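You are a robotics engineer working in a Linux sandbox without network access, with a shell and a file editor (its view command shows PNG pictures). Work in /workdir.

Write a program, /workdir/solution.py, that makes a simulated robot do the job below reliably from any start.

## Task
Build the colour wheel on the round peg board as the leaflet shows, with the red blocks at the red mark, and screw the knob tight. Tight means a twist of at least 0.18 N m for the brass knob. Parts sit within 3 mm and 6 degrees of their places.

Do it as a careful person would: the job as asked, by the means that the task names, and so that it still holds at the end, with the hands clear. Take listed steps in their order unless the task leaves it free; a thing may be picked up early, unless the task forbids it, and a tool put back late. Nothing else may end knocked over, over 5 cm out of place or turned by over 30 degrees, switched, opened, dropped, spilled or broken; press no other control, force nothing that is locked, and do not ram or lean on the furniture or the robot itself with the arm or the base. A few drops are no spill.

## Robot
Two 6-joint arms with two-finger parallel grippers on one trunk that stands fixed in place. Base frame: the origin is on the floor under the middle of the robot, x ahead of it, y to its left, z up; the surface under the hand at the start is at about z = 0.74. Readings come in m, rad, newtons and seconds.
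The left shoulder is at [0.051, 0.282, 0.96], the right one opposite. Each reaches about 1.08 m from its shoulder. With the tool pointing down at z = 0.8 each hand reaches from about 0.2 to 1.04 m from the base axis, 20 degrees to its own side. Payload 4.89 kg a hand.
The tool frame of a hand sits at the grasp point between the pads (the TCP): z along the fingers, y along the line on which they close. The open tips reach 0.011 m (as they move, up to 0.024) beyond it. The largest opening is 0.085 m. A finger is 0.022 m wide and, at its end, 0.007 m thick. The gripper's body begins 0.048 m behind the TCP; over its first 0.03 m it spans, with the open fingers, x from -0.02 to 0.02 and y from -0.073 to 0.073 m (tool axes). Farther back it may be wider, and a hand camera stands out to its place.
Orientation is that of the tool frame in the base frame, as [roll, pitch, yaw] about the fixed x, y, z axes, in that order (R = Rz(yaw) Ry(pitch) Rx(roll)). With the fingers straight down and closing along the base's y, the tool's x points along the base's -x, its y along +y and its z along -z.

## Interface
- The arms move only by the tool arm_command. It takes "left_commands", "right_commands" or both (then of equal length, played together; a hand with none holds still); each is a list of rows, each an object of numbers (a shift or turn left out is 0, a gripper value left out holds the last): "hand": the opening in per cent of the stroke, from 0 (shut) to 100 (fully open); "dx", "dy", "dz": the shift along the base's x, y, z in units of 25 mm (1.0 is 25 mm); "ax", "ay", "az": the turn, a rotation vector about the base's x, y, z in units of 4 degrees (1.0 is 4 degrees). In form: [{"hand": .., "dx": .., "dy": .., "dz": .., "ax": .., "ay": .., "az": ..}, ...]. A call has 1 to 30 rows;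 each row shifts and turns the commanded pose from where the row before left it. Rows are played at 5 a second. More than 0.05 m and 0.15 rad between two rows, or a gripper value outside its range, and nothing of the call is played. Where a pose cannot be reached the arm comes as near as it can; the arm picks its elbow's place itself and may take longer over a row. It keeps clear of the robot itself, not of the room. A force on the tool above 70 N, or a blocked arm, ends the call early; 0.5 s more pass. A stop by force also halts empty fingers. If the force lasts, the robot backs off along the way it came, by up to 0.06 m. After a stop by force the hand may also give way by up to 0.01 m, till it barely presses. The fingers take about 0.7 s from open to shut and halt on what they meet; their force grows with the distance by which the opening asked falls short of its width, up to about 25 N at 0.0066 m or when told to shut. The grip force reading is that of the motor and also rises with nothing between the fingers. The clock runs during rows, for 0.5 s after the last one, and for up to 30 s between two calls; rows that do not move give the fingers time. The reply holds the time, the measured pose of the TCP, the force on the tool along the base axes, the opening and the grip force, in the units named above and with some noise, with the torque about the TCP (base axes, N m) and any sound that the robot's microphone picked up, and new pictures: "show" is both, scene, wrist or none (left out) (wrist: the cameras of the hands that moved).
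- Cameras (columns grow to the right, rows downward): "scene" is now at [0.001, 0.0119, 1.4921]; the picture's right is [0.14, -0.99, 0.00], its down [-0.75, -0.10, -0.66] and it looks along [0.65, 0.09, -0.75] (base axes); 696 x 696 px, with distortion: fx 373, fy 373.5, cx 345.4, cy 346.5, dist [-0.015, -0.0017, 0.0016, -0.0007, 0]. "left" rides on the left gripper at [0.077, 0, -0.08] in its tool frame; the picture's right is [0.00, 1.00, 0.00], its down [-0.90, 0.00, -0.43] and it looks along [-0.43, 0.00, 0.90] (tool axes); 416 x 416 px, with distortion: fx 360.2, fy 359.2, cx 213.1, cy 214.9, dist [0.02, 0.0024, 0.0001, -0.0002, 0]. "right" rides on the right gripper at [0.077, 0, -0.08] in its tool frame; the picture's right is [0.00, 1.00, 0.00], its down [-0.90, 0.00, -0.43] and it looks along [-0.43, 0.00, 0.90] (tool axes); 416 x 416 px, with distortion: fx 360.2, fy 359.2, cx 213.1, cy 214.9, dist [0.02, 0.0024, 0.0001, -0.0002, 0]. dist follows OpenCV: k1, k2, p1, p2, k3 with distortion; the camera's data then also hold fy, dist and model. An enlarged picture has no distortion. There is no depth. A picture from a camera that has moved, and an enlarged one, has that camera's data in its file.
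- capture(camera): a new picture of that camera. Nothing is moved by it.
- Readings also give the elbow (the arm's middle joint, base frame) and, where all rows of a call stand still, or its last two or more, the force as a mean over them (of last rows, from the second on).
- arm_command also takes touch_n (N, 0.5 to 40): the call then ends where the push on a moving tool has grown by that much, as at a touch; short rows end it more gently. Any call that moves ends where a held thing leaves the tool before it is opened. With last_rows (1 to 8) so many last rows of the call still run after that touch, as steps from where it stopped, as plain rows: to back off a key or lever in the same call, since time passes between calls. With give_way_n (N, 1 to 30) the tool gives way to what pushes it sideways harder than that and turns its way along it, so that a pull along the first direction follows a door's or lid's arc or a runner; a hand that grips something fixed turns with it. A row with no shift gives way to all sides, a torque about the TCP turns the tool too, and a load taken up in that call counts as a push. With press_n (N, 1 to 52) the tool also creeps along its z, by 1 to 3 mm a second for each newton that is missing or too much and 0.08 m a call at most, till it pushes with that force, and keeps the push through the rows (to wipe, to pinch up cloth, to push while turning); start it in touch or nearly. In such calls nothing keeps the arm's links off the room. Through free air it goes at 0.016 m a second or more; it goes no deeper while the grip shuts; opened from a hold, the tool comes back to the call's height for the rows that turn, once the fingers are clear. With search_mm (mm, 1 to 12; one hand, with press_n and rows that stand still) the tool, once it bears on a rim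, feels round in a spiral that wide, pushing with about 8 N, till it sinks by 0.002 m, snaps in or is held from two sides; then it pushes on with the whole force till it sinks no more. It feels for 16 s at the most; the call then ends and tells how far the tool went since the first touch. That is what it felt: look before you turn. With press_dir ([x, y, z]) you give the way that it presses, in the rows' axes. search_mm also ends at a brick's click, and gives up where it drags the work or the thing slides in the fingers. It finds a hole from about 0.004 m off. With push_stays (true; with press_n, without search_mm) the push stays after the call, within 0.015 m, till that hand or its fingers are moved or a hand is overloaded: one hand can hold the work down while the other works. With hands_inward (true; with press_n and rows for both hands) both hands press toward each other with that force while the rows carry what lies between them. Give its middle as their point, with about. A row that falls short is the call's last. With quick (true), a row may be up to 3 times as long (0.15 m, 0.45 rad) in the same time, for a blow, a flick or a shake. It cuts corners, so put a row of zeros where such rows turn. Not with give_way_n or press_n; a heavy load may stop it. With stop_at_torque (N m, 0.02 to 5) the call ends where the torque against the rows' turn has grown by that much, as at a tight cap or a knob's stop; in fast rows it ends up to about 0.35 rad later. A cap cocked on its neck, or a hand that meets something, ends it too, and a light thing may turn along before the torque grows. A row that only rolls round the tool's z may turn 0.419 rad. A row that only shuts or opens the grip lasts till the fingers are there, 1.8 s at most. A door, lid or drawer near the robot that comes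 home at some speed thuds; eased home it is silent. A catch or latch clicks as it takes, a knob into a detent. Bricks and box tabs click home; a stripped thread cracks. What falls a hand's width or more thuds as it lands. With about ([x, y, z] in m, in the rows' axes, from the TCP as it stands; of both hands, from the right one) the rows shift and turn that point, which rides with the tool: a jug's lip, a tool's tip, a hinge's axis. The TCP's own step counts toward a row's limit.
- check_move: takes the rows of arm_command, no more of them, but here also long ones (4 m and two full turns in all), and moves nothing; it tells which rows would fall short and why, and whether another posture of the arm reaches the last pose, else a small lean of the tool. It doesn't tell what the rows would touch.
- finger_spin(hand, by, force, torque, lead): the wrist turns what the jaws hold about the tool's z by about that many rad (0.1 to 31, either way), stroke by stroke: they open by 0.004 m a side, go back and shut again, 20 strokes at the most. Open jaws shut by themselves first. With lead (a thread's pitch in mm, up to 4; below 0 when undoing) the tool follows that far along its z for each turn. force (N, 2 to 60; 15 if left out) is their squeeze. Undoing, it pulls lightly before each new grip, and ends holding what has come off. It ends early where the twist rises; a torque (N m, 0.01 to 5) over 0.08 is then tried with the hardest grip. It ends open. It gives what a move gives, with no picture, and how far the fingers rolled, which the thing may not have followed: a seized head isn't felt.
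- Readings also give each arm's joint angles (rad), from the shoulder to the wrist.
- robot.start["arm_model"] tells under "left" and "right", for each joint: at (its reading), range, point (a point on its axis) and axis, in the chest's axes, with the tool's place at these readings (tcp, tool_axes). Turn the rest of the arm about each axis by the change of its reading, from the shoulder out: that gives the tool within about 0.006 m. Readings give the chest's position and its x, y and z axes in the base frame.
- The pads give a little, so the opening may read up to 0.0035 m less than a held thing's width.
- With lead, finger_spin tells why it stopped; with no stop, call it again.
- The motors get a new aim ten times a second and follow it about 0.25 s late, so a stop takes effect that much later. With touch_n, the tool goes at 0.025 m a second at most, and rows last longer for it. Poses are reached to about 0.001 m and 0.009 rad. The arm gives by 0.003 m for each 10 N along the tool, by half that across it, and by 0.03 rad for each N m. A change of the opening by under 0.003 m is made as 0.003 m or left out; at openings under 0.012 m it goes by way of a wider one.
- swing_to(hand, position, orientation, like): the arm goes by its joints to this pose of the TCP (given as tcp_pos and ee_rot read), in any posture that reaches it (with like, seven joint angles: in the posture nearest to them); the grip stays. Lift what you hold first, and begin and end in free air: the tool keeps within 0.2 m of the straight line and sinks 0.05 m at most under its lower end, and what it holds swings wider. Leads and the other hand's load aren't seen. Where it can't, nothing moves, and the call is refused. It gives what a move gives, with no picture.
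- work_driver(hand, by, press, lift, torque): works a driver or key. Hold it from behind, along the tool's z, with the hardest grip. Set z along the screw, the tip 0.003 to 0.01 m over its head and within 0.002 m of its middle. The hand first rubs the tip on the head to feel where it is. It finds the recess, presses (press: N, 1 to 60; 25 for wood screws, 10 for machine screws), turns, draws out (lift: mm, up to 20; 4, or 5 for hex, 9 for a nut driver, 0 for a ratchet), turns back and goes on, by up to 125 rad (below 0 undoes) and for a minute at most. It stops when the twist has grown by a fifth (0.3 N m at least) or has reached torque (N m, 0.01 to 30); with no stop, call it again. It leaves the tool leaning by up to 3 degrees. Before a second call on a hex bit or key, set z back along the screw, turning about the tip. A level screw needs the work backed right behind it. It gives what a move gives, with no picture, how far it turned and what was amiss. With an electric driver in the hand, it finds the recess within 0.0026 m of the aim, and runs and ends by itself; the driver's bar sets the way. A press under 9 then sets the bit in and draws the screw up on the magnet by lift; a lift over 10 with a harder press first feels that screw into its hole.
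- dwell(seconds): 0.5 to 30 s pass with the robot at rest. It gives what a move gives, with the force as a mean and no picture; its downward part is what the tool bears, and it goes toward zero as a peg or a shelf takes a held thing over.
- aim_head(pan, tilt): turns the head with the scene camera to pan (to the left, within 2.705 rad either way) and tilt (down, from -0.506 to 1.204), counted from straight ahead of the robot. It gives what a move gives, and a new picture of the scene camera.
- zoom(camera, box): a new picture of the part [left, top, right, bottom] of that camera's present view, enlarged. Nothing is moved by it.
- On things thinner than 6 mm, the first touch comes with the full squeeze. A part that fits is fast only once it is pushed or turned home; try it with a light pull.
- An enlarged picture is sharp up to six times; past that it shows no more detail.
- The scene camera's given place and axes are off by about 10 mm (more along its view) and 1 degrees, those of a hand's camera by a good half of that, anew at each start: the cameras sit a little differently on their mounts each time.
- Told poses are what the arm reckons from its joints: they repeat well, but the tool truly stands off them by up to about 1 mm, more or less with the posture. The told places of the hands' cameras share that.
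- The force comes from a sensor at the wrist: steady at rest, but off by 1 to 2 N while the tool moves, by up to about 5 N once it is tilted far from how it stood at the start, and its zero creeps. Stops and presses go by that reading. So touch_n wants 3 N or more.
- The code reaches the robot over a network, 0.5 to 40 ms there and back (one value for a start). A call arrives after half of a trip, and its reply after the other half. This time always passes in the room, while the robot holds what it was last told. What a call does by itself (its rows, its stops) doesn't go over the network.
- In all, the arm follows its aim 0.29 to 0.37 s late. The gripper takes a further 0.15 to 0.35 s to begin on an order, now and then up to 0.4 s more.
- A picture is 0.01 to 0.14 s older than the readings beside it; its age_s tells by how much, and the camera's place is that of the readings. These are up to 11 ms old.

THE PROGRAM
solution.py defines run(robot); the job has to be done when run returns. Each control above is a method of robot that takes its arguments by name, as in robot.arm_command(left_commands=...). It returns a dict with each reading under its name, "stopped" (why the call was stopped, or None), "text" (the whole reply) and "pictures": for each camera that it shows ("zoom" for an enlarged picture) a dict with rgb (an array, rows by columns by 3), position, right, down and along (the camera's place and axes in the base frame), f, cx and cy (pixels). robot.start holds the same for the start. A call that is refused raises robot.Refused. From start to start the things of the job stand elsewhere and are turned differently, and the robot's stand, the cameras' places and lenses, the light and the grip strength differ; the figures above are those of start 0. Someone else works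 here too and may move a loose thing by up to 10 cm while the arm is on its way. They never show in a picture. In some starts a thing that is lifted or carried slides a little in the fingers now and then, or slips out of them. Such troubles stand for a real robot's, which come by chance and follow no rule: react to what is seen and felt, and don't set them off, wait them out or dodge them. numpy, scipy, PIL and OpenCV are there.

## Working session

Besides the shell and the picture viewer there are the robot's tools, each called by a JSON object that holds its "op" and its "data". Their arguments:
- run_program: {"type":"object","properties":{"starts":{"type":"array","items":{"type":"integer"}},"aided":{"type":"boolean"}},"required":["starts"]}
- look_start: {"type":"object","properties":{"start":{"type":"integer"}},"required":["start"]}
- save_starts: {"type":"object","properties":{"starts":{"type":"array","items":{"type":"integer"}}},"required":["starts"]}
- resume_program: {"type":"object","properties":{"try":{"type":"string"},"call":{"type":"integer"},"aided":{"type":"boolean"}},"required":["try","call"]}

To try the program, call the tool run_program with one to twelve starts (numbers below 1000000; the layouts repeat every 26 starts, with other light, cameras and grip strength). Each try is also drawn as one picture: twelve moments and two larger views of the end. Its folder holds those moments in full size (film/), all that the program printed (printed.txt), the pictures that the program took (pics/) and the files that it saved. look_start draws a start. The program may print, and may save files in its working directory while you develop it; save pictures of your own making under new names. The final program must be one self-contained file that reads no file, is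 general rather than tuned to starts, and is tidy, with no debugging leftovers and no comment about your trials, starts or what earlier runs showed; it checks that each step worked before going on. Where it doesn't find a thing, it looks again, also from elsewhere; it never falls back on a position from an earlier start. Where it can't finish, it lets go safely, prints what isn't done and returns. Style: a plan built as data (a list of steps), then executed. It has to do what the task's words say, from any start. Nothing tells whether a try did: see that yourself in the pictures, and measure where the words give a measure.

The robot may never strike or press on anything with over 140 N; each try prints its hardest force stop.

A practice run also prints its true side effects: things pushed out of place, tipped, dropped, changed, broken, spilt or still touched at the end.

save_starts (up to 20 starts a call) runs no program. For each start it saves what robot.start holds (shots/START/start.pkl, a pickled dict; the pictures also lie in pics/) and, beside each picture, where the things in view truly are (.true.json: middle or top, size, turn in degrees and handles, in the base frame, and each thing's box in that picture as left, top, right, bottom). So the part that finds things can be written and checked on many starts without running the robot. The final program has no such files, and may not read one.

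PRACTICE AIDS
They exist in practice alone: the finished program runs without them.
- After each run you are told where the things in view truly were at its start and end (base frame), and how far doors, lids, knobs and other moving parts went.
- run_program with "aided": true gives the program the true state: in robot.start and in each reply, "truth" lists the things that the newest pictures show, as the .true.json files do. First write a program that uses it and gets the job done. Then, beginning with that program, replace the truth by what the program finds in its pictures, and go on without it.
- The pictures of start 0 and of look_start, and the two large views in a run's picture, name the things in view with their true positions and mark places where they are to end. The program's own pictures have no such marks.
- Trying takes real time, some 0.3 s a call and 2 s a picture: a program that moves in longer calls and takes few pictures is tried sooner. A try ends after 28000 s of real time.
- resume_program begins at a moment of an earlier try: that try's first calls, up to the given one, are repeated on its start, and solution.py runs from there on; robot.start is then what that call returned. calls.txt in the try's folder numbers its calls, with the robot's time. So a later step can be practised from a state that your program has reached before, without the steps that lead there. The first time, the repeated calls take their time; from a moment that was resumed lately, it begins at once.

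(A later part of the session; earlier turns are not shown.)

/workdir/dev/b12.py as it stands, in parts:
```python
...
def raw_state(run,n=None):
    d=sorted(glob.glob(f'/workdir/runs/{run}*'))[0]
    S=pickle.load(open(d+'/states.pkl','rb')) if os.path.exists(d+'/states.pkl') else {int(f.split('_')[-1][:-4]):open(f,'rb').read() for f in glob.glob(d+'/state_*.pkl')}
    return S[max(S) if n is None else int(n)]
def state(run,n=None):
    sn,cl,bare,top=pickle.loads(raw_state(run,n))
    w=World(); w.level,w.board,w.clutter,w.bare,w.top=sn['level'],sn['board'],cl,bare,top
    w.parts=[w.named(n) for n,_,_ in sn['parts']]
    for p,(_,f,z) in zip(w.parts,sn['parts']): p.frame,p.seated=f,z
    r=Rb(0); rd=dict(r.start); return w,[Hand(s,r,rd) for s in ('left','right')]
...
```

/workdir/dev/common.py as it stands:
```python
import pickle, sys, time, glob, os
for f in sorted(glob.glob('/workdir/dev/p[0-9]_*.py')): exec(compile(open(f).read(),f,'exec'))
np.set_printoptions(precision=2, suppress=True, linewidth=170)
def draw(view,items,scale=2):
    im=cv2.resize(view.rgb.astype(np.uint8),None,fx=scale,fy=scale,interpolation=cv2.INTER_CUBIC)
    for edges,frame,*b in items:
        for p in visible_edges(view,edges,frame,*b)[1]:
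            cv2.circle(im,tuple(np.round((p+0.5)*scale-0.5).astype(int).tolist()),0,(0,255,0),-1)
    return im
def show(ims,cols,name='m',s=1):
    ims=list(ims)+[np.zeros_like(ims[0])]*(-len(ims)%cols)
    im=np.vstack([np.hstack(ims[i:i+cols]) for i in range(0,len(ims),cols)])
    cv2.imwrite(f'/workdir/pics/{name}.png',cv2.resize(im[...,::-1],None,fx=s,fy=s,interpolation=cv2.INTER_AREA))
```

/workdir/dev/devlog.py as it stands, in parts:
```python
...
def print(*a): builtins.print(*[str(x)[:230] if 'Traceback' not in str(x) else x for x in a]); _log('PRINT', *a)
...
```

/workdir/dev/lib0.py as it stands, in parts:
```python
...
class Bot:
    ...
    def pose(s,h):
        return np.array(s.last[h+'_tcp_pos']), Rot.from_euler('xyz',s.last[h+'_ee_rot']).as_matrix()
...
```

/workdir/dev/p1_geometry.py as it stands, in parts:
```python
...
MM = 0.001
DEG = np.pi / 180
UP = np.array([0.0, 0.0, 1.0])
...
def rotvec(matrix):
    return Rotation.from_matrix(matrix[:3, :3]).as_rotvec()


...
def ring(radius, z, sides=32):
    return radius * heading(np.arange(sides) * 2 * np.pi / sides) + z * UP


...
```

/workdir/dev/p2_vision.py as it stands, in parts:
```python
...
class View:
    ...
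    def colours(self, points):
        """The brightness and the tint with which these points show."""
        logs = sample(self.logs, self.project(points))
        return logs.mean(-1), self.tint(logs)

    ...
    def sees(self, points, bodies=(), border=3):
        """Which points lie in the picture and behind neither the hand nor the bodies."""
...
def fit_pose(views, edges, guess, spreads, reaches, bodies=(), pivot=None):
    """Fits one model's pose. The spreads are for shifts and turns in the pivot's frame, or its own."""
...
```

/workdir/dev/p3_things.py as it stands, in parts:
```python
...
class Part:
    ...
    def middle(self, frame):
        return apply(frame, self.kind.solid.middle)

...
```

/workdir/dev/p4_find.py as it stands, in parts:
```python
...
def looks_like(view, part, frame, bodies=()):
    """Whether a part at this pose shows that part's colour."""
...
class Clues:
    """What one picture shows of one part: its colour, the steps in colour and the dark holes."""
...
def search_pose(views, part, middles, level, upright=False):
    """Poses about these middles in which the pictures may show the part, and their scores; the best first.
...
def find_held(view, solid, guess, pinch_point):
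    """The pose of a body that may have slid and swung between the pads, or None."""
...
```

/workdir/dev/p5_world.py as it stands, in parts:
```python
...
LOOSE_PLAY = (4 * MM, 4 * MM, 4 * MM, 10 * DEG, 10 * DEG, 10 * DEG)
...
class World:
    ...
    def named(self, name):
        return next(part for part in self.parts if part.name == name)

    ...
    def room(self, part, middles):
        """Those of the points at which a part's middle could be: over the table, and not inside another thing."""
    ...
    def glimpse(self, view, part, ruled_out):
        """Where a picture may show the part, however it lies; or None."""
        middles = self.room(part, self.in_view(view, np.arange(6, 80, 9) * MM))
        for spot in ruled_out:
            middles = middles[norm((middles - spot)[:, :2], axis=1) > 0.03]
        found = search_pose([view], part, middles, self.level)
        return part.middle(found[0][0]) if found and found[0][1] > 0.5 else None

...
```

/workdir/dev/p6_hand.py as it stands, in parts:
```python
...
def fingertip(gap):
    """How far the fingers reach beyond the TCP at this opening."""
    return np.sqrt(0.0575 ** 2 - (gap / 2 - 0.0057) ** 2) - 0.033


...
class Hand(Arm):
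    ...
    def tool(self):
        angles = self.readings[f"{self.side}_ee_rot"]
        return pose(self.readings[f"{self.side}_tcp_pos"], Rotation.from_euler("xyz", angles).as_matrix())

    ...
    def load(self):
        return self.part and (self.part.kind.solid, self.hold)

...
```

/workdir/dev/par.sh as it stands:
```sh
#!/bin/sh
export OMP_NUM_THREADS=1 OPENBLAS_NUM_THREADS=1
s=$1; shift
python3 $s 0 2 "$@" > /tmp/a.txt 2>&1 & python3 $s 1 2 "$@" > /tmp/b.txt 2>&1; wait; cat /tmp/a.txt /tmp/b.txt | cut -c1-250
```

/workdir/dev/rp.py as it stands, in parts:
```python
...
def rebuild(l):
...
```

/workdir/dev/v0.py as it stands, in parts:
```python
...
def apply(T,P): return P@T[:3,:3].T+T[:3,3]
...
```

View /workdir/pics/m.png

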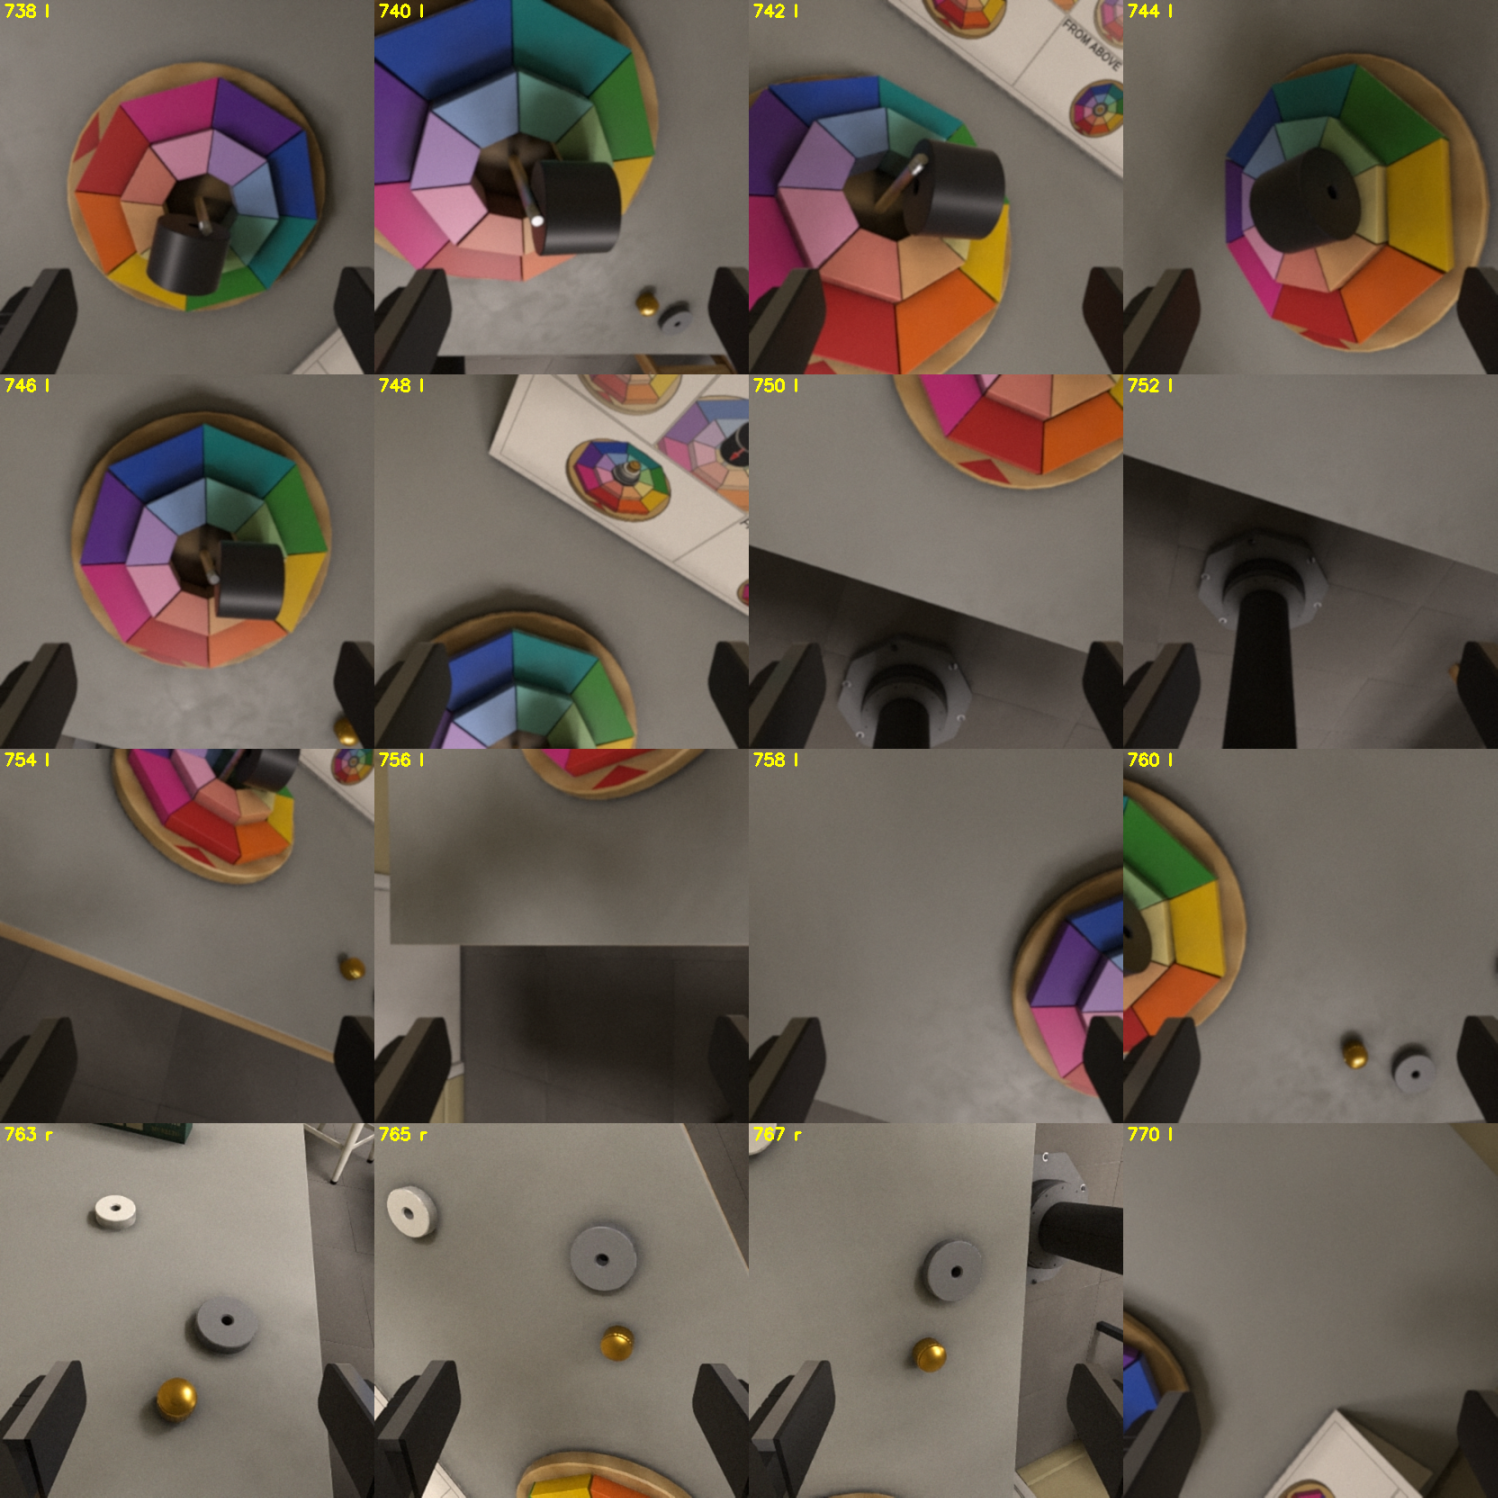

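```bash
cd /workdir/dev; cat > h1.py <<'E'
from b12 import *
run,ns,name=sys.argv[1],[int(x) for x in sys.argv[2].split(',')],sys.argv[3]
L=[l for l in load(run) if l['n'] in ns]
w=rebuild(L[0])[0]; _,w.clutter,w.bare,w.top=pickle.loads(raw_state(run))
views=[rebuild(l)[1] for l in L]; part=w.named(name)
spot=w.glimpse(views[0],part,[]); print(spot*1e3)
kind,bodies=part.kind,w.bodies(part)
middles = w.room(part, spot + np.mgrid[-48:49:3, -48:49:3, -40:41:4].reshape(3, -1).T * MM)
middles = middles[middles[:, 2] > w.level]
guesses = search_pose(views, part, middles, w.level)[:3]
near = norm(middles - part.middle(guesses[0][0]), axis=1) < 9 * MM
fits=[]
for guess, score in guesses + search_pose(views, part, middles[near], w.level)[:4]:
    f=fit_pose(views, kind.solid.edges, guess, LOOSE_PLAY, (6, 4, 2.5, 1.5), bodies, pose(part.middle(guess))); fits.append((f,score))
    print('%.2f %.2f'%(score,f.support),f.count,part.middle(f.frame)*1e3,f.frame[:3,2],[looks_like(v,part,f.frame,bodies) for v in views])
fit, score = max(fits, key=lambda pair: pair[0].support + 3 * pair[1])
ims=[draw(v,[(kind.solid.edges,fit.frame,bodies)],1) for v in views]
ims+=[np.dstack([(Clues(v,part).like.reshape(416,416)*255).astype(np.uint8)]*3) for v in views]
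show(ims,4)
for v in views:
    mid=part.middle(fit.frame); inner=mid+.7*(apply(fit.frame,kind.solid.skin[::3])-mid); inner=inner[v.sees(inner,bodies)]
    light,t=v.colours(inner); around=v.colours(mid+ring(kind.solid.radius+20*MM,0))[0]
    print(np.median(abs(t)),np.exp(np.percentile(light,65)-np.median(around)))
E
python3 h1.py 028_start55 738,740,742,744 "black hub"
```

```text
[885.68 108.99 808.05]
0.58 0.56 380 [881.63 113.2  818.48] [ 0.28 -0.95  0.13] [np.True_, np.True_, np.True_, np.True_]
0.57 0.54 366 [881.58 113.28 818.59] [-0.28  0.95 -0.14] [np.True_, np.True_, np.True_, np.True_]
0.55 0.54 370 [881.61 113.22 818.52] [-0.28  0.95 -0.14] [np.True_, np.True_, np.True_, np.True_]
0.07302578215603225 0.5637928
0.0968508190152993 0.28939578
0.06448702339836512 0.41326427
0.1699511083820987 0.46115872
```

View /workdir/pics/m.png

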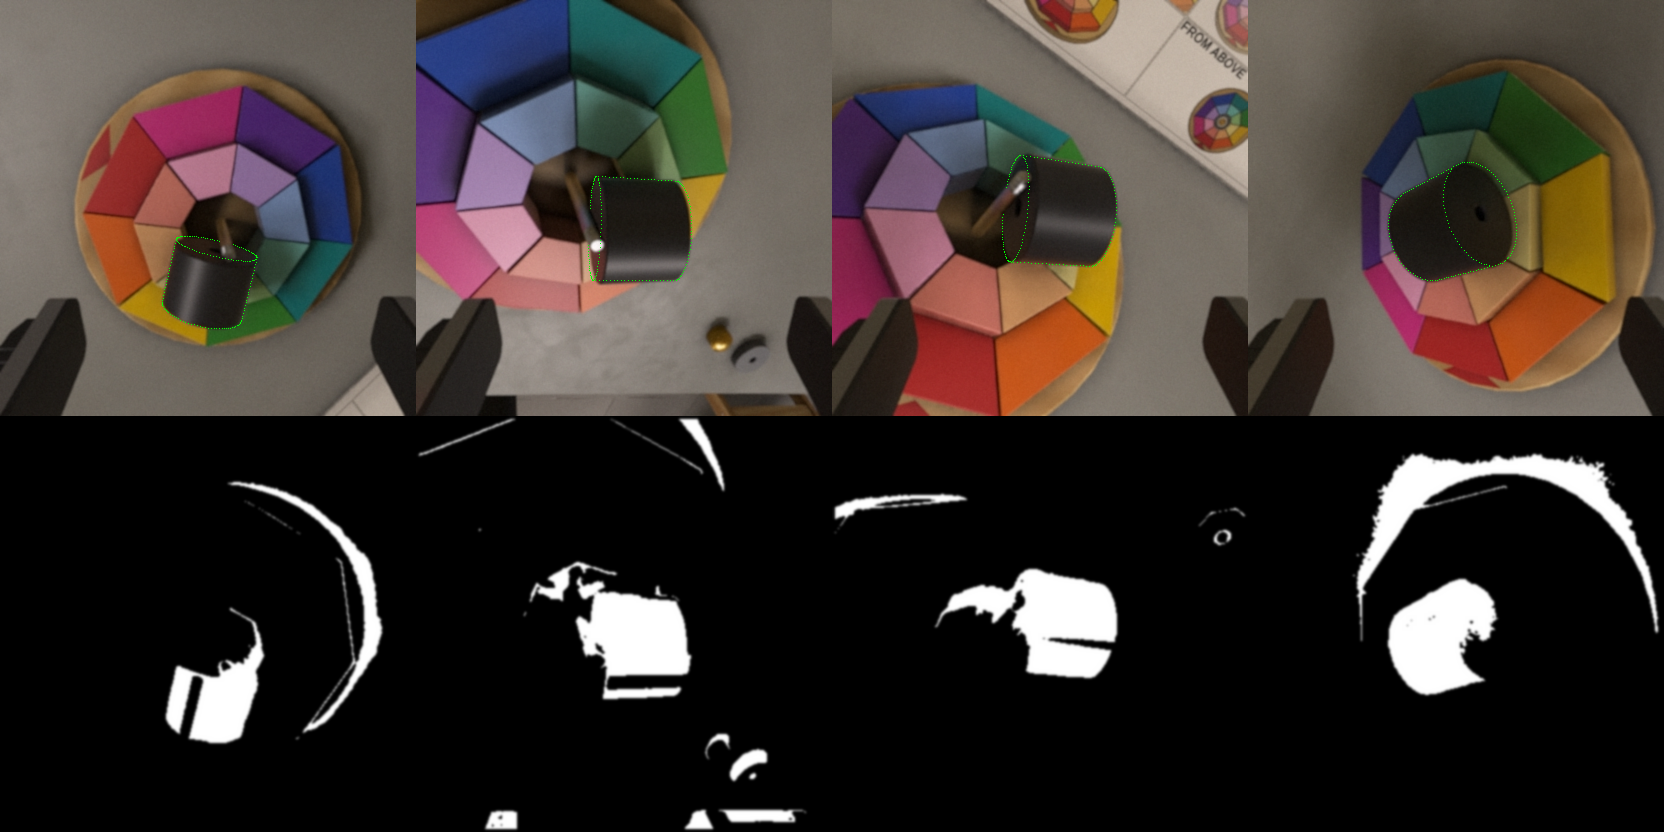

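```bash
cd /workdir/dev; cat f0.py; echo ----; cat f1.py; echo; cat f2.py
```

```text
"""collects identify cases into cases.pkl"""
from b12 import *
import re
C=[]
for d in sorted(glob.glob('/workdir/runs/02[1-9]*')+glob.glob('/workdir/runs/0[3-9]*')):
    run=d.split('/')[-1]
    if run[:3] in ('023','024','025') or not os.path.exists(d+'/log.txt') or not glob.glob(d+'/views*'): continue
    T=open(d+'/log.txt').read().split('\n'); L=load(run); w0,_=state(run); pend=[]
    for l in T:
        m=re.match(r'\[(\d+) .*glimpse (.*) \[(.*)\]',l)
        if m: spot=np.array(m[3].split(),float)/1e3; n0=int(m[1])
        m=re.match(r'\[(\d+) \d+s\] +(FOUND|nothing) (.*) (\d) (.*)',l)
        if m:
            n=int(m[1]); pend=[c for c in pend if c['name']==m[3]]+[dict(run=run,n=n,name=m[3],spot=spot,was=m[2],views=[x for x in L if n0<=x['n']<=n and x['cam']!='scene'],top=w0.top,clutter=w0.clutter)]
            if m[2]=='FOUND':
                nxt=next((x for x in L if x['n']>n),None); ref=None
                try: ref=state(run,n)[0].named(m[3]).frame
                except Exception: ref=nxt and dict((a,b) for a,b,_ in nxt['snap']['parts']).get(m[3])
                if ref is not None:
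                    for c in pend: c['ref']=ref
                    C+=pend
                pend=[]
for c in C:
    c['views']=[dict(x,pic=dict(x['pic'],rgb=cv2.imencode('.png',x['pic']['rgb'])[1])) for x in c['views']]
pickle.dump(C,open('/workdir/pics/cases.pkl','wb')); print(len(C),sum(c['was']=='FOUND' for c in C))
P={p.name:p for p in kit()}
print('misses',[(c['run'][-7:],c['n'],c['name']) for c in C if c['was']=='nothing' and abs(P[c['name']].middle(c['ref'])-c['spot']).max()<.04])
----
"""identify benchmark: f1.py k n [name filter]"""
from b12 import *
C=pickle.load(open('/workdir/pics/cases.pkl','rb')); k,n=int(sys.argv[1]),int(sys.argv[2]); ok=0; t=time.time(); ims=[]
for c in C[k::n]:
    if len(sys.argv)>3 and sys.argv[3] not in c['name']: continue
    for x in c['views']: x['pic']['rgb']=cv2.imdecode(x['pic']['rgb'],1)
    V=[rebuild(x)[1] for x in c['views']]; w=rebuild(c['views'][-1])[0]; w.top,w.clutter=c['top'],c['clutter']; p=w.named(c['name']); ref=c['ref']
    w.identify(V,p,c['spot']); f=p.frame; near=abs(p.middle(ref)-c['spot']).max()<.04
    if f is None: r='ok' if not near and c['was']=='nothing' else 'MISS'
    elif p.kind.is_round: r='ok' if norm(p.middle(f)-p.middle(ref))<.003 and (f[:3,2]@ref[:3,2] if p.kind is KNOB else abs(f[:3,2]@ref[:3,2]))>.98 else 'DIFF'
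    else: r='ok' if p.strays(f,ref)<.004 else 'FLIP' if p.strays(f@p.kind.flip,ref)<.004 else 'DIFF'
    ok+=r=='ok'
    if r!='ok':
        print(c['run'],c['n'],c['name'],c['was'],r,f is not None and (p.middle(f)-p.middle(ref))*1e3,f is not None and not p.kind.is_round and np.array([Clues(v,p).holes(np.array([f,f@p.kind.flip])) for v in V]).T.tolist(),flush=True)
print('ok',ok,'of',len(C[k::n]),'%.0fs'%(time.time()-t))

from b12 import *
from d1 import face
import collections
for run,n,name in (('026_start34',998,'pale blue block'),('026_start36',363,'pale orange block')):
    w,hands=state(run,n); p=w.named(name)
    for q in sorted(w.seated(),key=lambda q:norm(q.middle(w.board@q.seat)-p.middle(p.frame)))[:5]:
        q.seated,q.frame=False,w.board@q.seat
        pl=Planner(w,hands,q); m=pl.to_handy_spot(NOWHERE) or pl.to_open_spot(NOWHERE)
        q.frame=None; g=Planner(w,hands,p).open_grips()
        print(run,q.name,'%.0f'%(1e3*norm(q.middle(w.board@q.seat)-p.middle(p.frame))),m and (m.hand.side,'%.0f'%(m.grip.width*1e3),(w.board@q.seat@m.grip.tool)[:3,2],face(q,m.target)),'frees',collections.Counter(round(x.width*1e3) for x in g),flush=True)
        q.seated=True
```

```bash
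cd /workdir/dev; cat > h2.py <<'E'
"""support and score of every identify call for round parts: h2.py k n"""
from b12 import *
import re
C=[]
for d in sorted(glob.glob('/workdir/runs/02[1-9]*')+glob.glob('/workdir/runs/0[3-9]*')):
    run=d.split('/')[-1]
    if not os.path.exists(d+'/log.txt') or not glob.glob(d+'/views*'): continue
    for l in open(d+'/log.txt').read().split('\n'):
        m=re.match(r'\[(\d+) .*glimpse (.*) \[(.*)\]',l)
        if m: spot=np.array(m[3].split(),float)/1e3; n0=int(m[1])
        m=re.match(r'\[(\d+) \d+s\] +(FOUND|nothing) (.*) (\d) (.*)',l)
        if m and 'block' not in m[3]: C.append((run,n0,int(m[1]),m[3],m[2],spot))
last=None
k,n=int(sys.argv[1]),int(sys.argv[2]); h=(len(C)+n-1)//n
for run,n0,n1,name,was,spot in C[k*h:(k+1)*h]:
    if run!=last: L=load(run); w0=state(run)[0]; last=run
    X=[x for x in L if n0<=x['n']<=n1 and x['cam']!='scene']; views=[rebuild(x)[1] for x in X]; w=rebuild(X[-1])[0]; w.top,w.clutter=w0.top,w0.clutter; part=w.named(name)
    kind,bodies=part.kind,w.bodies(part)
    middles = w.room(part, spot + np.mgrid[-48:49:3, -48:49:3, -40:41:4].reshape(3, -1).T * MM); middles = middles[middles[:, 2] > w.level]
    guesses = search_pose(views, part, middles, w.level)[:3]
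    if not guesses: print(run,n1,name,was,'-'); continue
    fits=[(fit_pose(views, kind.solid.edges, g, LOOSE_PLAY, (6, 4, 2.5, 1.5), bodies, pose(part.middle(g))),s) for g,s in guesses]
    fit, score = max(fits, key=lambda pair: pair[0].support + 3 * pair[1])
    print(run,n1,name,was,'sup %.2f score %.2f'%(fit.support,score),part.middle(fit.frame)*1e3,sum(looks_like(v,part,fit.frame,bodies) for v in views),flush=True)
E
./par.sh h2.py
```

```text
021_start27 426 brass knob FOUND sup 0.79 score 0.57 [785.36 -36.87 752.66] 4
021_start27 448 brass knob FOUND sup 0.88 score 0.58 [656.99 -90.82 750.79] 4
022_start28 700 black hub nothing sup 0.26 score 0.24 [561.28  24.87 767.98] 2
022_start28 714 black hub nothing sup 0.22 score 0.21 [ 753.88 -269.88  773.05] 0
022_start28 729 black hub nothing sup 0.32 score 0.37 [1108.89  163.36  843.44] 1
022_start28 738 black hub FOUND sup 0.69 score 0.67 [1033.74 -292.63  768.96] 4
022_start28 771 grey disc FOUND sup 0.79 score 0.85 [838.72  12.54 808.1 ] 4
022_start28 834 white disc nothing sup 0.35 score 0.52 [ 765.12 -549.61  789.05] 4
022_start28 842 white disc nothing sup 0.39 score 0.58 [ 761.11 -548.64  787.89] 4
022_start28 864 white disc nothing sup 0.74 score 0.72 [ 829.2  -120.97  759.04] 3
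022_start28 879 white disc nothing sup 0.34 score 0.27 [1013.97  127.28  773.39] 2
022_start28 908 white disc nothing sup 0.35 score 0.55 [ 765.8  -549.91  786.65] 4
022_start28 918 white disc nothing sup 0.19 score 0.41 [1112.26 -650.04  832.74] 4
022_start28 938 white disc nothing sup 0.79 score 0.69 [ 829.14 -120.88  758.8 ] 3
022_start28 976 white disc nothing sup 0.39 score 0.57 [ 764.29 -547.88  787.98] 4
022_start28 984 white disc nothing sup 0.32 score 0.50 [ 761.48 -551.64  791.41] 4
022_start28 992 white disc nothing sup 0.31 score 0.38 [1113.31 -655.19  832.82] 3
022_start31 709 black hub FOUND sup 0.75 score 0.72 [ 908.35 -153.45  759.86] 4
022_start31 742 grey disc FOUND sup 0.69 score 0.61 [ 835.06 -118.93  746.66] 4
022_start31 775 white disc FOUND sup 0.95 score 0.94 [846.53   2.91 802.75] 4
022_start31 820 brass knob nothing sup 0.54 score 0.45 [882.63 131.39 776.28] 4
022_start31 828 brass knob FOUND sup 0.82 score 0.52 [860.04  46.52 845.19] 4
022_start31 849 brass knob nothing sup 0.49 score 0.47 [839.11 132.48 775.52] 4
022_start31 857 brass knob FOUND sup 0.98 score 0.53 [704.71 120.72 750.51] 4
022_start32 500 white disc FOUND sup 0.90 score 0.82 [ 835.46 -258.08  746.03] 4
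022_start32 818 black hub FOUND sup 0.76 score 0.75 [ 885.09 -222.29  759.73] 4
022_start32 851 grey disc FOUND sup 0.72 score 0.57 [ 734.62 -113.04  745.54] 4
022_start32 884 white disc FOUND sup 0.90 score 0.87 [ 845.6  -138.12  745.88] 4
022_start32 917 brass knob FOUND sup 0.77 score 0.57 [747.32 -97.71 752.78] 4
022_start32 940 brass knob FOUND sup 0.92 score 0.57 [ 668.99 -124.65  750.65] 4
022_start33 771 black hub FOUND sup 0.82 score 0.79 [951.65 -70.76 760.35] 4
022_start33 803 grey disc FOUND sup 0.94 score 0.84 [831.8   74.58 803.65] 1
022_start33 836 white disc FOUND sup 0.94 score 0.88 [903.2   35.34 783.5 ] 4
022_start33 868 brass knob FOUND sup 0.95 score 0.60 [ 653.82 -270.04  750.9 ] 4
025_start28 8 white disc FOUND sup 0.83 score 0.66 [ 828.62 -121.17  759.36] 2
026_start34 1382 black hub FOUND sup 0.62 score 0.74 [827.29  36.35 768.89] 4
026_start34 1408 black hub FOUND sup 0.79 score 0.79 [ 745.61 -153.69  760.51] 4
026_start35 583 black hub FOUND sup 0.81 score 0.81 [918.81 -18.07 760.45] 4
026_start35 615 grey disc FOUND sup 0.41 score 0.61 [693.58 -25.14 753.44] 4
026_start35 646 white disc FOUND sup 0.90 score 0.83 [755.87  -1.22 745.7 ] 4
026_start35 678 brass knob FOUND sup 0.93 score 0.76 [ 756.06 -175.17  749.42] 4
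026_start35 701 brass knob FOUND sup 0.84 score 0.56 [ 705.98 -195.08  753.24] 4
026_start35 722 brass knob FOUND sup 0.85 score 0.62 [ 697.56 -200.06  751.02] 4
026_start36 1358 black hub FOUND sup 0.79 score 0.81 [902.65 -61.21 759.87] 4
026_start36 1467 black hub FOUND sup 0.72 score 0.72 [700.98 274.42 760.04] 3
026_start37 761 black hub FOUND sup 0.76 score 0.60 [853.6  153.26 779.77] 4
026_start37 780 grey disc FOUND sup 0.84 score 0.59 [ 756.64 -150.    746.05] 4
026_start37 822 white disc nothing sup 0.52 score 0.37 [1044.51  338.62  759.7 ] 4
026_start37 832 white disc nothing -
026_start37 841 white disc nothing -
026_start37 857 white disc nothing -
026_start37 877 white disc nothing sup 0.37 score 0.54 [ 759.06 -448.37  788.51] 4
026_start37 885 white disc nothing sup 0.33 score 0.56 [ 765.91 -449.28  788.03] 4
026_start37 896 white disc FOUND sup 0.88 score 0.82 [853.95 152.96 820.83] 4
026_start37 928 brass knob FOUND sup 0.93 score 0.57 [ 684.78 -222.48  750.88] 4
028_start52 904 black hub nothing sup 0.60 score 0.51 [845.98 153.7  818.84] 4
028_start52 912 black hub nothing sup 0.50 score 0.53 [845.51 151.91 818.26] 4
028_start52 920 black hub nothing sup 0.30 score 0.25 [569.8  166.22 779.42] 2
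028_start52 933 black hub nothing sup 0.22 score 0.20 [ 904.22 -202.87  771.81] 0
028_start52 946 black hub nothing sup 0.30 score 0.23 [926.16 274.92 777.74] 0
028_start52 959 black hub nothing sup 0.30 score 0.27 [ 835.23 -379.76  770.48] 1
028_start52 977 black hub nothing sup 0.26 score 0.21 [ 898.19 -210.77  774.91] 0
028_start52 985 black hub nothing sup 0.34 score 0.27 [ 867.49 -389.73  781.35] 1
028_start52 993 black hub nothing sup 0.32 score 0.25 [ 566.41 -342.25  771.07] 2
028_start52 1004 black hub FOUND sup 0.63 score 0.53 [846.05 153.9  819.04] 4
028_start52 1037 grey disc FOUND sup 0.86 score 0.85 [859.22 119.43 797.22] 3
028_start52 1068 white disc FOUND sup 0.74 score 0.84 [874.3  211.39 808.39] 3
028_start52 1112 brass knob FOUND sup 0.91 score 0.59 [840.16 138.15 801.93] 4
028_start53 870 black hub FOUND sup 0.78 score 0.47 [851.2  117.32 811.47] 3
028_start53 903 grey disc FOUND sup 0.88 score 0.90 [854.96 140.93 806.63] 2
028_start53 934 white disc FOUND sup 0.54 score 0.79 [801.96 160.99 797.23] 4
028_start53 965 brass knob FOUND sup 0.94 score 0.56 [823.12  85.33 789.2 ] 4
028_start55 744 black hub nothing sup 0.53 score 0.57 [881.52 113.45 818.84] 4
028_start55 756 black hub nothing sup 0.20 score 0.22 [626.02 166.6  808.27] 2
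028_start55 767 black hub nothing sup 0.16 score 0.19 [ 726.82 -152.24  775.12] 0
028_start55 776 black hub nothing sup 0.31 score 0.19 [954.9  224.76 771.66] 0
028_start55 786 black hub nothing sup 0.26 score 0.24 [617.08 321.11 837.96] 2
028_start55 794 black hub nothing sup 0.25 score 0.27 [612.35  11.94 769.84] 2
028_start55 805 black hub nothing sup 0.17 score 0.21 [ 727.54 -149.99  770.48] 0
028_start55 827 black hub nothing sup 0.28 score 0.26 [ 923.05 -439.71  776.83] 1
028_start55 838 black hub nothing sup 0.42 score 0.54 [880.79 115.19 820.48] 4
028_start55 846 black hub nothing sup 0.45 score 0.51 [881.55 113.61 819.19] 4
028_start55 856 black hub nothing sup 0.25 score 0.23 [618.24 163.11 775.  ] 1
028_start55 864 black hub nothing sup 0.29 score 0.22 [920.5  250.43 774.51] 1
028_start55 878 black hub nothing sup 0.29 score 0.24 [611.54 286.43 769.88] 3
028_start55 886 black hub nothing sup 0.27 score 0.24 [620.64  65.77 773.94] 1
028_start55 920 black hub nothing sup 0.36 score 0.40 [880.88 116.75 818.2 ] 4
028_start55 928 black hub nothing sup 0.23 score 0.22 [983.63 183.92 780.22] 0
028_start55 936 black hub nothing sup 0.21 score 0.23 [617.98 195.87 775.86] 2
028_start55 944 black hub nothing sup 0.22 score 0.20 [906.99 254.74 779.12] 0
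028_start55 958 black hub nothing sup 0.17 score 0.25 [610.05 288.63 772.59] 3
028_start55 966 black hub nothing sup 0.19 score 0.23 [610.7    9.63 773.1 ] 1
```

```bash
cd /workdir/runs; for n in "black hub" "grey disc" "white disc" "brass knob"; do echo $n; grep -h "seat $n" */log.txt | awk '{printf "%s/%s/%s ", substr($6,1,1),$7,$9}'; echo; done; echo blocks; grep -h "seat .* block True" 02*/log.txt | awk '{print $10}' | sort | head -12 | tr '\n' ' '; echo; echo holds; for f in 02*/log.txt; do awk '/TAKE/{n=$4" "$5} /  hold/{print $NF, $4, n}' $f; done | sort | head -30 | tr '\n' ';'; echo; grep -n -A14 "TAKE pale orange" 028_start55/log.txt | cut -c1-200 | head -60
```

```text
black hub
5/sup/n 1/sup/n 1/sup/n F/1/0.81 F/3/0.73 F/4/0.77 T/1/0.90 T/1/0.75 T/1/0.81 T/1/0.94 T/1/0.79 T/1/0.94 T/1/0.89 T/1/0.81 T/1/0.74 T/1/0.73 T/4/0.74 T/1/0.80 T/1/0.81 
grey disc
1/sup/n 0/sup/n 1/sup/n T/1/0.98 T/1/1.00 T/1/1.00 T/1/1.00 T/1/1.00 T/4/0.77 T/1/0.94 T/1/1.00 T/1/1.00 T/1/0.97 T/1/1.00 T/1/0.97 T/1/0.88 
white disc
0/sup/n 0/sup/n 1/sup/n T/1/0.98 T/1/1.00 T/1/1.00 T/1/0.97 T/1/1.00 T/1/1.00 T/1/1.00 T/1/0.93 T/1/0.93 T/1/0.99 T/1/1.00 T/1/1.00 T/1/1.00 
brass knob
1/sup/n 2/sup/n 1/sup/n T/1/0.97 T/1/0.98 T/1/0.95 T/1/0.91 T/1/0.97 T/1/0.98 T/1/0.95 T/1/0.91 T/1/0.92 T/1/0.91 T/1/1.00 T/1/1.00 T/1/0.95 T/1/0.98 T/1/1.00 T/1/0.98 T/1/0.94 T/1/0.92 T/1/0.92 T/1/0.97 T/1/0.97 T/1/0.92 T/1/0.98 T/1/0.95 T/1/0.98 T/1/0.94 T/1/0.97 T/1/0.89 T/1/0.95 T/1/0.97 T/1/0.94 T/1/0.97 T/1/0.94 T/1/0.97 T/1/0.92 T/1/0.92 T/1/0.89 T/1/0.97 T/1/1.00 T/1/0.97 
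blocks
0.61 0.67 0.79 0.81 0.81 0.81 0.82 0.82 0.82 0.82 0.83 0.83 
holds
0.09 False deep blue;0.50 True pale red;0.61 True black hub;0.61 True black hub;0.62 True black hub;0.62 True black hub;0.62 True black hub;0.62 True black hub;0.62 True black hub;0.62 True black hub;0.63 True black hub;0.63 True black hub;0.63 True black hub;0.64 True black hub;0.64 True black hub;0.65 True black hub;0.65 True black hub;0.65 True black hub;0.65 True black hub;0.66 True black hub;0.66 True black hub;0.66 True black hub;0.66 True black hub;0.67 True black hub;0.67 True black hub;0.68 True black hub;0.68 True pale green;0.69 True black hub;0.69 True black hub;0.69 True black hub;
94:[327 469s] TAKE pale orange block [966.89 -84.82 740.44] up+0 right -25/+0>-25/+0 w 46 to [ 0.74 -0.01] cost 8 up+0
95-[335 481s]   hold True [ 1.33  0.82 -0.79] mm [-0.06  0.19 -0.07] deg gap 0.0462 sup 0.96
96:[340 486s] TAKE pale orange block [734.17 -15.37 740.44] up+0 left +35/+0>+35/+0 w 32 to [0.85 0.1 ] cost 3 up+0
97-[349 508s]   astray left [2.15 0.14 1.06] mm [-0.07 -0.17 -0.17] deg slack 200
98-[350 508s]   hold True [ 0.06 -5.79  2.07] mm [-11.11  -0.01  -0.1 ] deg gap 0.0318 sup 0.91
99-[350 508s]   board True [-0.69 -0.47  0.64] mm [0.  0.  0.1] deg sup 0.63 n 274
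100-[352 509s] STOP arm_command stopped in row 12 (left hand): the force on the tool changed by as much as was asked; the commanded pose now l [[0.8402, 0.1117, 0.817]]
101-[353 512s] TEXT ['the left tool went since the first touch: [-0.0002, 0.002, -0.0023]']
102-[353 529s]   astray left [-4.08 -1.49  1.09] mm [ 3.31  0.74 -3.62] deg slack 226
103-[354 530s]   astray left [-3.16 -0.64  3.13] mm [-0.49 -0.46  0.9 ] deg slack 234
104-[354 530s]   insert False 33.2 mm F [1.4, 1.0, 1.9] aim-tool [0. 0. 0.] mm [-0. -0.  0.] deg
105-[356 531s]   hold True [ 0.16 -0.59  1.38] mm [ 0.02 -0.01  0.01] deg gap 0.0318 sup 0.82
106-[356 531s]   board True [ 0.62 -2.83 -0.2 ] mm [ 0.    0.   -0.33] deg sup 0.67 n 205
107-[358 532s] STOP arm_command stopped in row 13 (left hand): the force on the tool changed by as much as was asked; the commanded pose now l [[0.84, 0.1145, 0.8132]]
108-[359 536s] STOP arm_command stopped in row 2 (left hand): it sank and bears again, or is held from two sides; the commanded pose is now th [[0.8378, 0.1162, 0.8062]]
109-[359 536s] TEXT ['the left tool went since the first touch: [-0.0019, 0.0015, -0.0068]']
110-[360 546s]   insert False 36.5 mm F [1.3, 0.6, 1.0] aim-tool [-0.12 -0.    0.11] mm [-0.02  0.   -0.05] deg
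--
124:[381 575s] TAKE pale orange block [676.24 238.97 740.44] up+0 left +35/+0>+35/+0 w 32 to [0.85 0.11] cost 3 up+0
125-[389 586s]   hold True [0.16 0.16 0.15] mm [ 0.01 -0.01 -0.04] deg gap 0.0318 sup 0.85
126-[389 586s]   board True [-0.51  0.2   0.16] mm [ 0.    0.   -0.41] deg sup 0.63 n 277
127-[391 590s]   insert True 0.1 mm F [1.0, 1.0, 1.6] aim-tool [ 0.08 -0.04  0.13] mm [-0.02  0.23 -0.22] deg
128-[394 593s]   board True [ 0.23 -0.29 -0.46] mm [0.   0.   0.06] deg sup 0.67 n 452
129-[394 593s]   seat pale orange block True 1 sup 0.88 n 66 [ 0.01  0.01  1.13 -0.61 -0.21 -0.15]
130-[394 593s] TAKE pale yellow block [661.23 -56.32 740.44] up+0 right +35/+0>+35/+0 w 32 to [0.88 0.09] cost 4 up+0
131-[403 615s]   astray right [-0.49 -1.36 -0.77] mm [-0.06  0.32  0.09] deg slack 83
132-[404 616s]   astray right [ 0.27 -1.24 -0.99] mm [-0.   -0.06  0.09] deg slack 64
133-[404 616s] INJECT pale yellow block [870.8  95.8 870.5]
134-[406 619s]   astray right [ 0.08 -1.04 -1.24] mm [-0.04 -0.11  0.13] deg slack 60
135-[406 619s] PRINT fit the pale yellow block: injected drop
136-[406 619s]   lost pale yellow block
137-[407 622s]   astray right [ 0.5  1.9 -0.9] mm [0.03 0.   0.03] deg slack 349
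138-[409 625s]   glimpse pale yellow block [888.93 128.58 827.32]
```

```bash
cd /workdir/dev; sed -n 110,123p ../runs/028_start55/log.txt | cut -c1-200; grep -n -A22 "^\[368 .*TAKE pale orange" ../runs/028_start52/log.txt | cut -c1-200;  python3 rp.py 028_start55 341 370 3 1.3
```

```text
[360 546s]   insert False 36.5 mm F [1.3, 0.6, 1.0] aim-tool [-0.12 -0.    0.11] mm [-0.02  0.   -0.05] deg
[362 547s]   hold True [ 0.03  0.22 -0.21] mm [ 0.   -0.    0.02] deg gap 0.0318 sup 0.91
[362 547s]   board True [ 0.25 -0.15  0.17] mm [ 0.    0.   -0.18] deg sup 0.68 n 221
[364 548s] STOP arm_command stopped in row 13 (left hand): the force on the tool changed by as much as was asked; the commanded pose now l [[0.8391, 0.1148, 0.8125]]
[365 551s] STOP arm_command stopped in row 2 (left hand): it sank and bears again, or is held from two sides; the commanded pose is now th [[0.8375, 0.1154, 0.8062]]
[365 551s] TEXT ['the left tool went since the first touch: [-0.0019, 0.0008, -0.0066]']
[366 559s]   insert False 36.9 mm F [1.2, 0.6, 1.4] aim-tool [-0.02 -0.13  0.19] mm [ 0. -0.  0.] deg
[366 559s] PRINT fit the pale orange block: the pale orange block does not go in
[368 562s]   hold True [-0.05 -0.21 -0.57] mm [ 0.   -0.    0.03] deg gap 0.0318 sup 1.00
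[370 564s]   astray left [ 1.57  0.01 -1.15] mm [-0.38  0.02 -0.09] deg slack 442
[370 564s]   lost pale orange block
[371 566s]   astray left [ 1.57  0.01 -1.15] mm [-0.26  0.02 -0.09] deg slack 442
[375 569s]   glimpse pale orange block [684.51 234.66 766.2 ]
[381 575s] FOUND pale orange block 4 (array([676.24, 238.97, 755.94]), 'up+0')
111:[368 537s] TAKE pale orange block [644.87 270.01 739.34] up+0 left +35/+0>+35/+0 w 32 to [0.82 0.15] cost 3 up+0
112-[376 554s]   hold True [-0.03 -5.51  0.93] mm [-11.71   0.03   0.01] deg gap 0.032 sup 0.91
113-[376 554s]   board True [-0.38 -0.25  0.43] mm [0.   0.   0.06] deg sup 0.59 n 261
114-[378 555s] STOP arm_command stopped in row 13 (left hand): the force on the tool changed by as much as was asked; the commanded pose now l [[0.815, 0.1548, 0.8162]]
115-[379 558s] TEXT ['the left tool went since the first touch: [0.0001, 0.0007, -0.0005]']
116-[379 575s]   astray left [-2.42 -0.59  0.93] mm [ 0.96  0.11 -0.9 ] deg slack 266
117-[380 576s]   astray left [-2.45  0.09  4.01] mm [-0.29 -0.4   0.43] deg slack 269
118-[380 576s]   insert False 32.9 mm F [1.8, 0.3, -0.6] aim-tool [-0.  0. -0.] mm [0. 0. 0.] deg
119-[382 578s]   hold True [-0.12 -0.12  0.15] mm [ 0.01 -0.    0.04] deg gap 0.032 sup 0.91
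120-[382 578s]   board True [ 0.43  0.17 -0.34] mm [0.   0.   0.58] deg sup 0.64 n 192
121-[384 579s] STOP arm_command stopped in row 9 (left hand): the force on the tool changed by as much as was asked; the commanded pose now li [[0.8145, 0.1539, 0.8267]]
122-[385 581s] TEXT ['the left tool went since the first touch: [0.0018, 0.0023, -0.0014]']
123-[385 599s]   astray left [-10.36  -3.26   8.82] mm [ 1.89  0.51 -1.05] deg slack 266
124-[386 600s]   astray left [-3.74 -0.44  1.47] mm [ 0.72 -0.75 -0.78] deg slack 269
125-[386 600s]   insert False 32.9 mm F [1.8, 0.4, -0.9] aim-tool [-0.  0. -0.] mm [0. 0. 0.] deg
126-[388 601s]   hold True [ 0.13 -0.63  0.28] mm [ 0.01 -0.01 -0.  ] deg gap 0.032 sup 0.88
127-[388 601s]   board True [ 1.35  1.88 -0.08] mm [ 0.    0.   -0.06] deg sup 0.72 n 212
128-[390 602s] STOP arm_command stopped in row 9 (left hand): the force on the tool changed by as much as was asked; the commanded pose now li [[0.8135, 0.1522, 0.8267]]
129-[391 605s] STOP arm_command stopped in row 2 (left hand): it sank and bears again, or is held from two sides; the commanded pose is now th [[0.8114, 0.1537, 0.813]]
130-[391 605s] TEXT ['the left tool went since the first touch: [-0.002, 0.0016, -0.0135]']
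131-[392 609s]   insert False 37.1 mm F [1.9, 0.8, -0.6] aim-tool [-0.05 -0.12  0.21] mm [-0.02  0.   -0.04] deg
132-[392 609s] PRINT fit the pale orange block: the pale orange block does not go in
133-[394 612s]   hold True [0.03 0.43 0.37] mm [ 0.01 -0.01  0.03] deg gap 0.032 sup 0.94
```

View /workdir/pics/m.png

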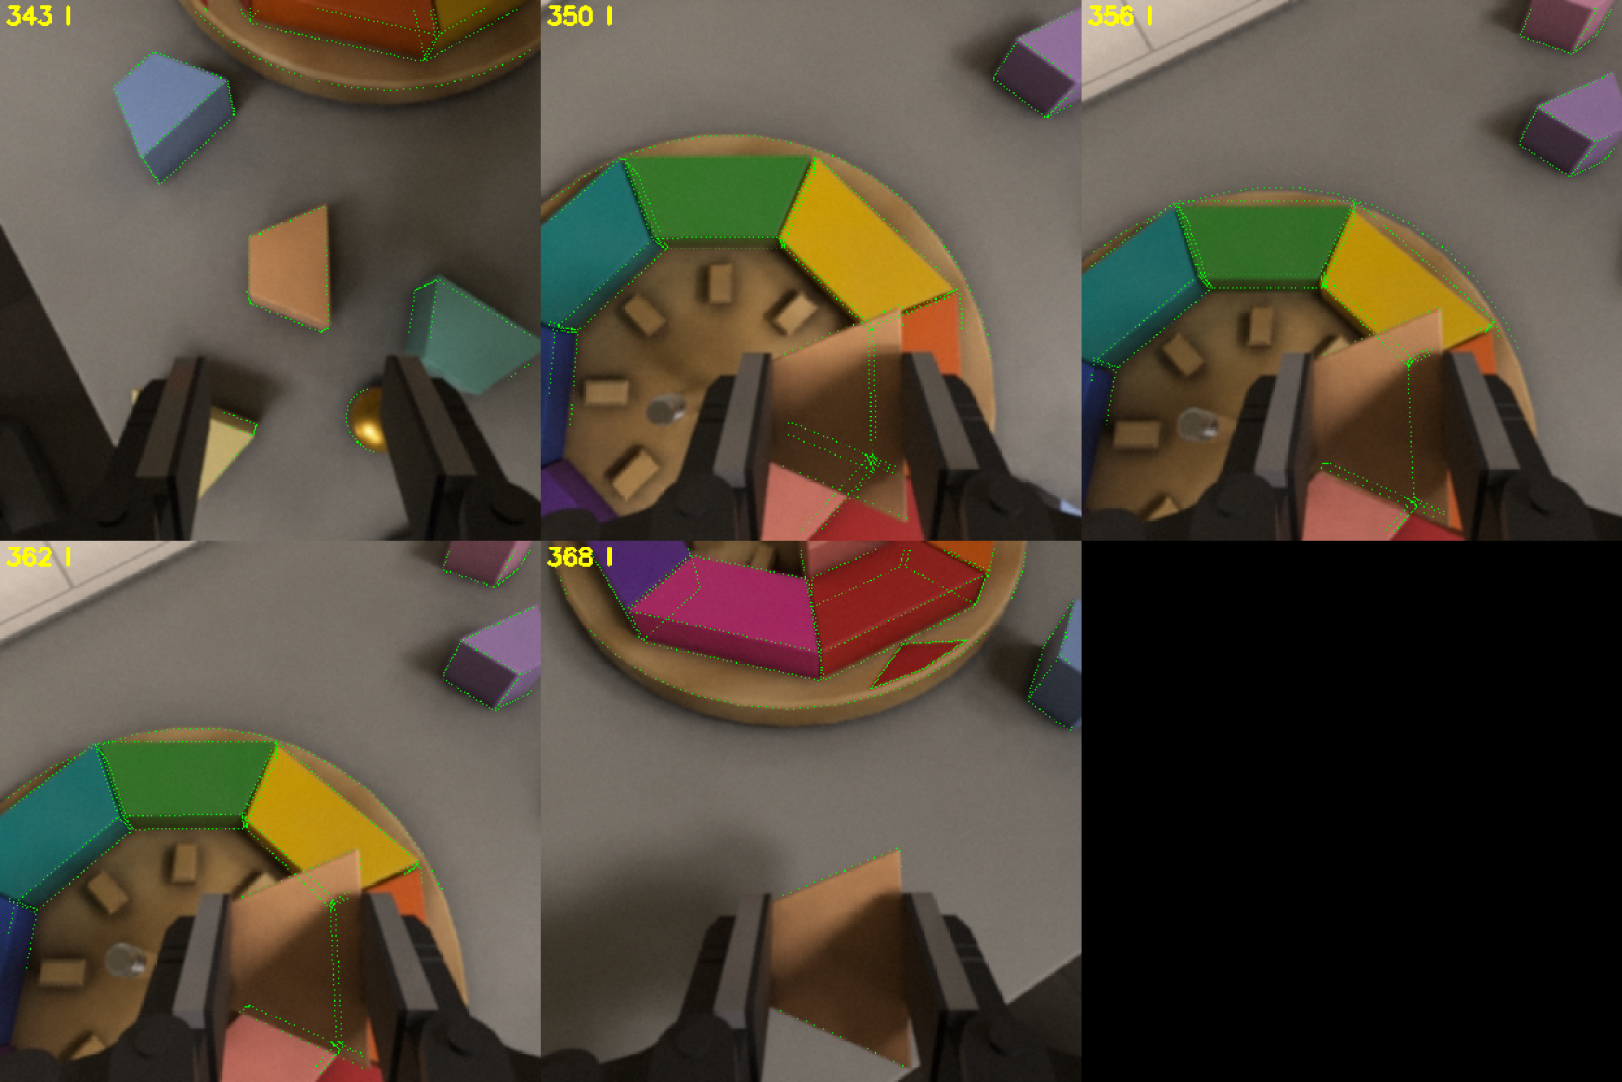

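```bash
cd /workdir/dev; cat > h3.py <<'E'
from b12 import *
ims=[]
for run,ns in (('028_start55',(350,368,389)),('028_start52',(376,394))):
  L=load(run); h0=None
  for l in L:
    if l['n'] in ns:
        w,v,held=rebuild(l); s=held.kind.solid
        if l['n'] in (350,376,389): h0=v.hold
        g=v.tool@h0; pp=v.tool@pose((fingertip(v.gap)-5*MM)*UP)
        st=fit_pose([v], s.edges, g, (3 * MM, 0.5 * MM, 3 * MM, 0.3 * DEG, 0.5 * DEG, 0.3 * DEG),(10, 6, 3, 2, 1.5), pivot=pp)
        f=find_held(v,s,g,pp); m=inv(pp)@f@inv(g)@pp
        print(run,l['n'],'steady %.2f'%st.support,st.values*(1e3,1e3,1e3,57,57,57),'chosen',m[:3,3]*1e3,rotvec(m)/DEG)
        ims.append(np.vstack([draw(v,[(s.edges,x)],3)[660:,400:900] for x in (st.frame,f)]))
show(ims,5,s=.8)
E
python3 h3.py
```

```text
028_start55 350 steady 0.74 [-0.38 -0.18 -0.32 -0.   -0.02  0.  ] chosen [ 0.7   0.06 -0.53] [ -0.08 -11.11   0.08]
028_start55 368 steady 1.00 [-0.27 -0.3  -1.22 -0.03 -0.03  0.04] chosen [-0.27 -0.3  -1.22] [-0.03 -0.03  0.04]
028_start55 389 steady 0.85 [ 0.21  0.16 -0.03 -0.03  0.01  0.03] chosen [ 0.21  0.16 -0.03] [-0.03  0.01  0.03]
028_start52 376 steady 0.68 [-0.22  0.06  0.53 -0.02 -0.    0.03] chosen [ 0.65 -0.01  0.81] [ -0.01 -11.71   0.  ]
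028_start52 394 steady 1.00 [ 0.5   0.14 -0.66 -0.05 -0.    0.05] chosen [ 0.5   0.14 -0.66] [-0.05 -0.    0.05]
```

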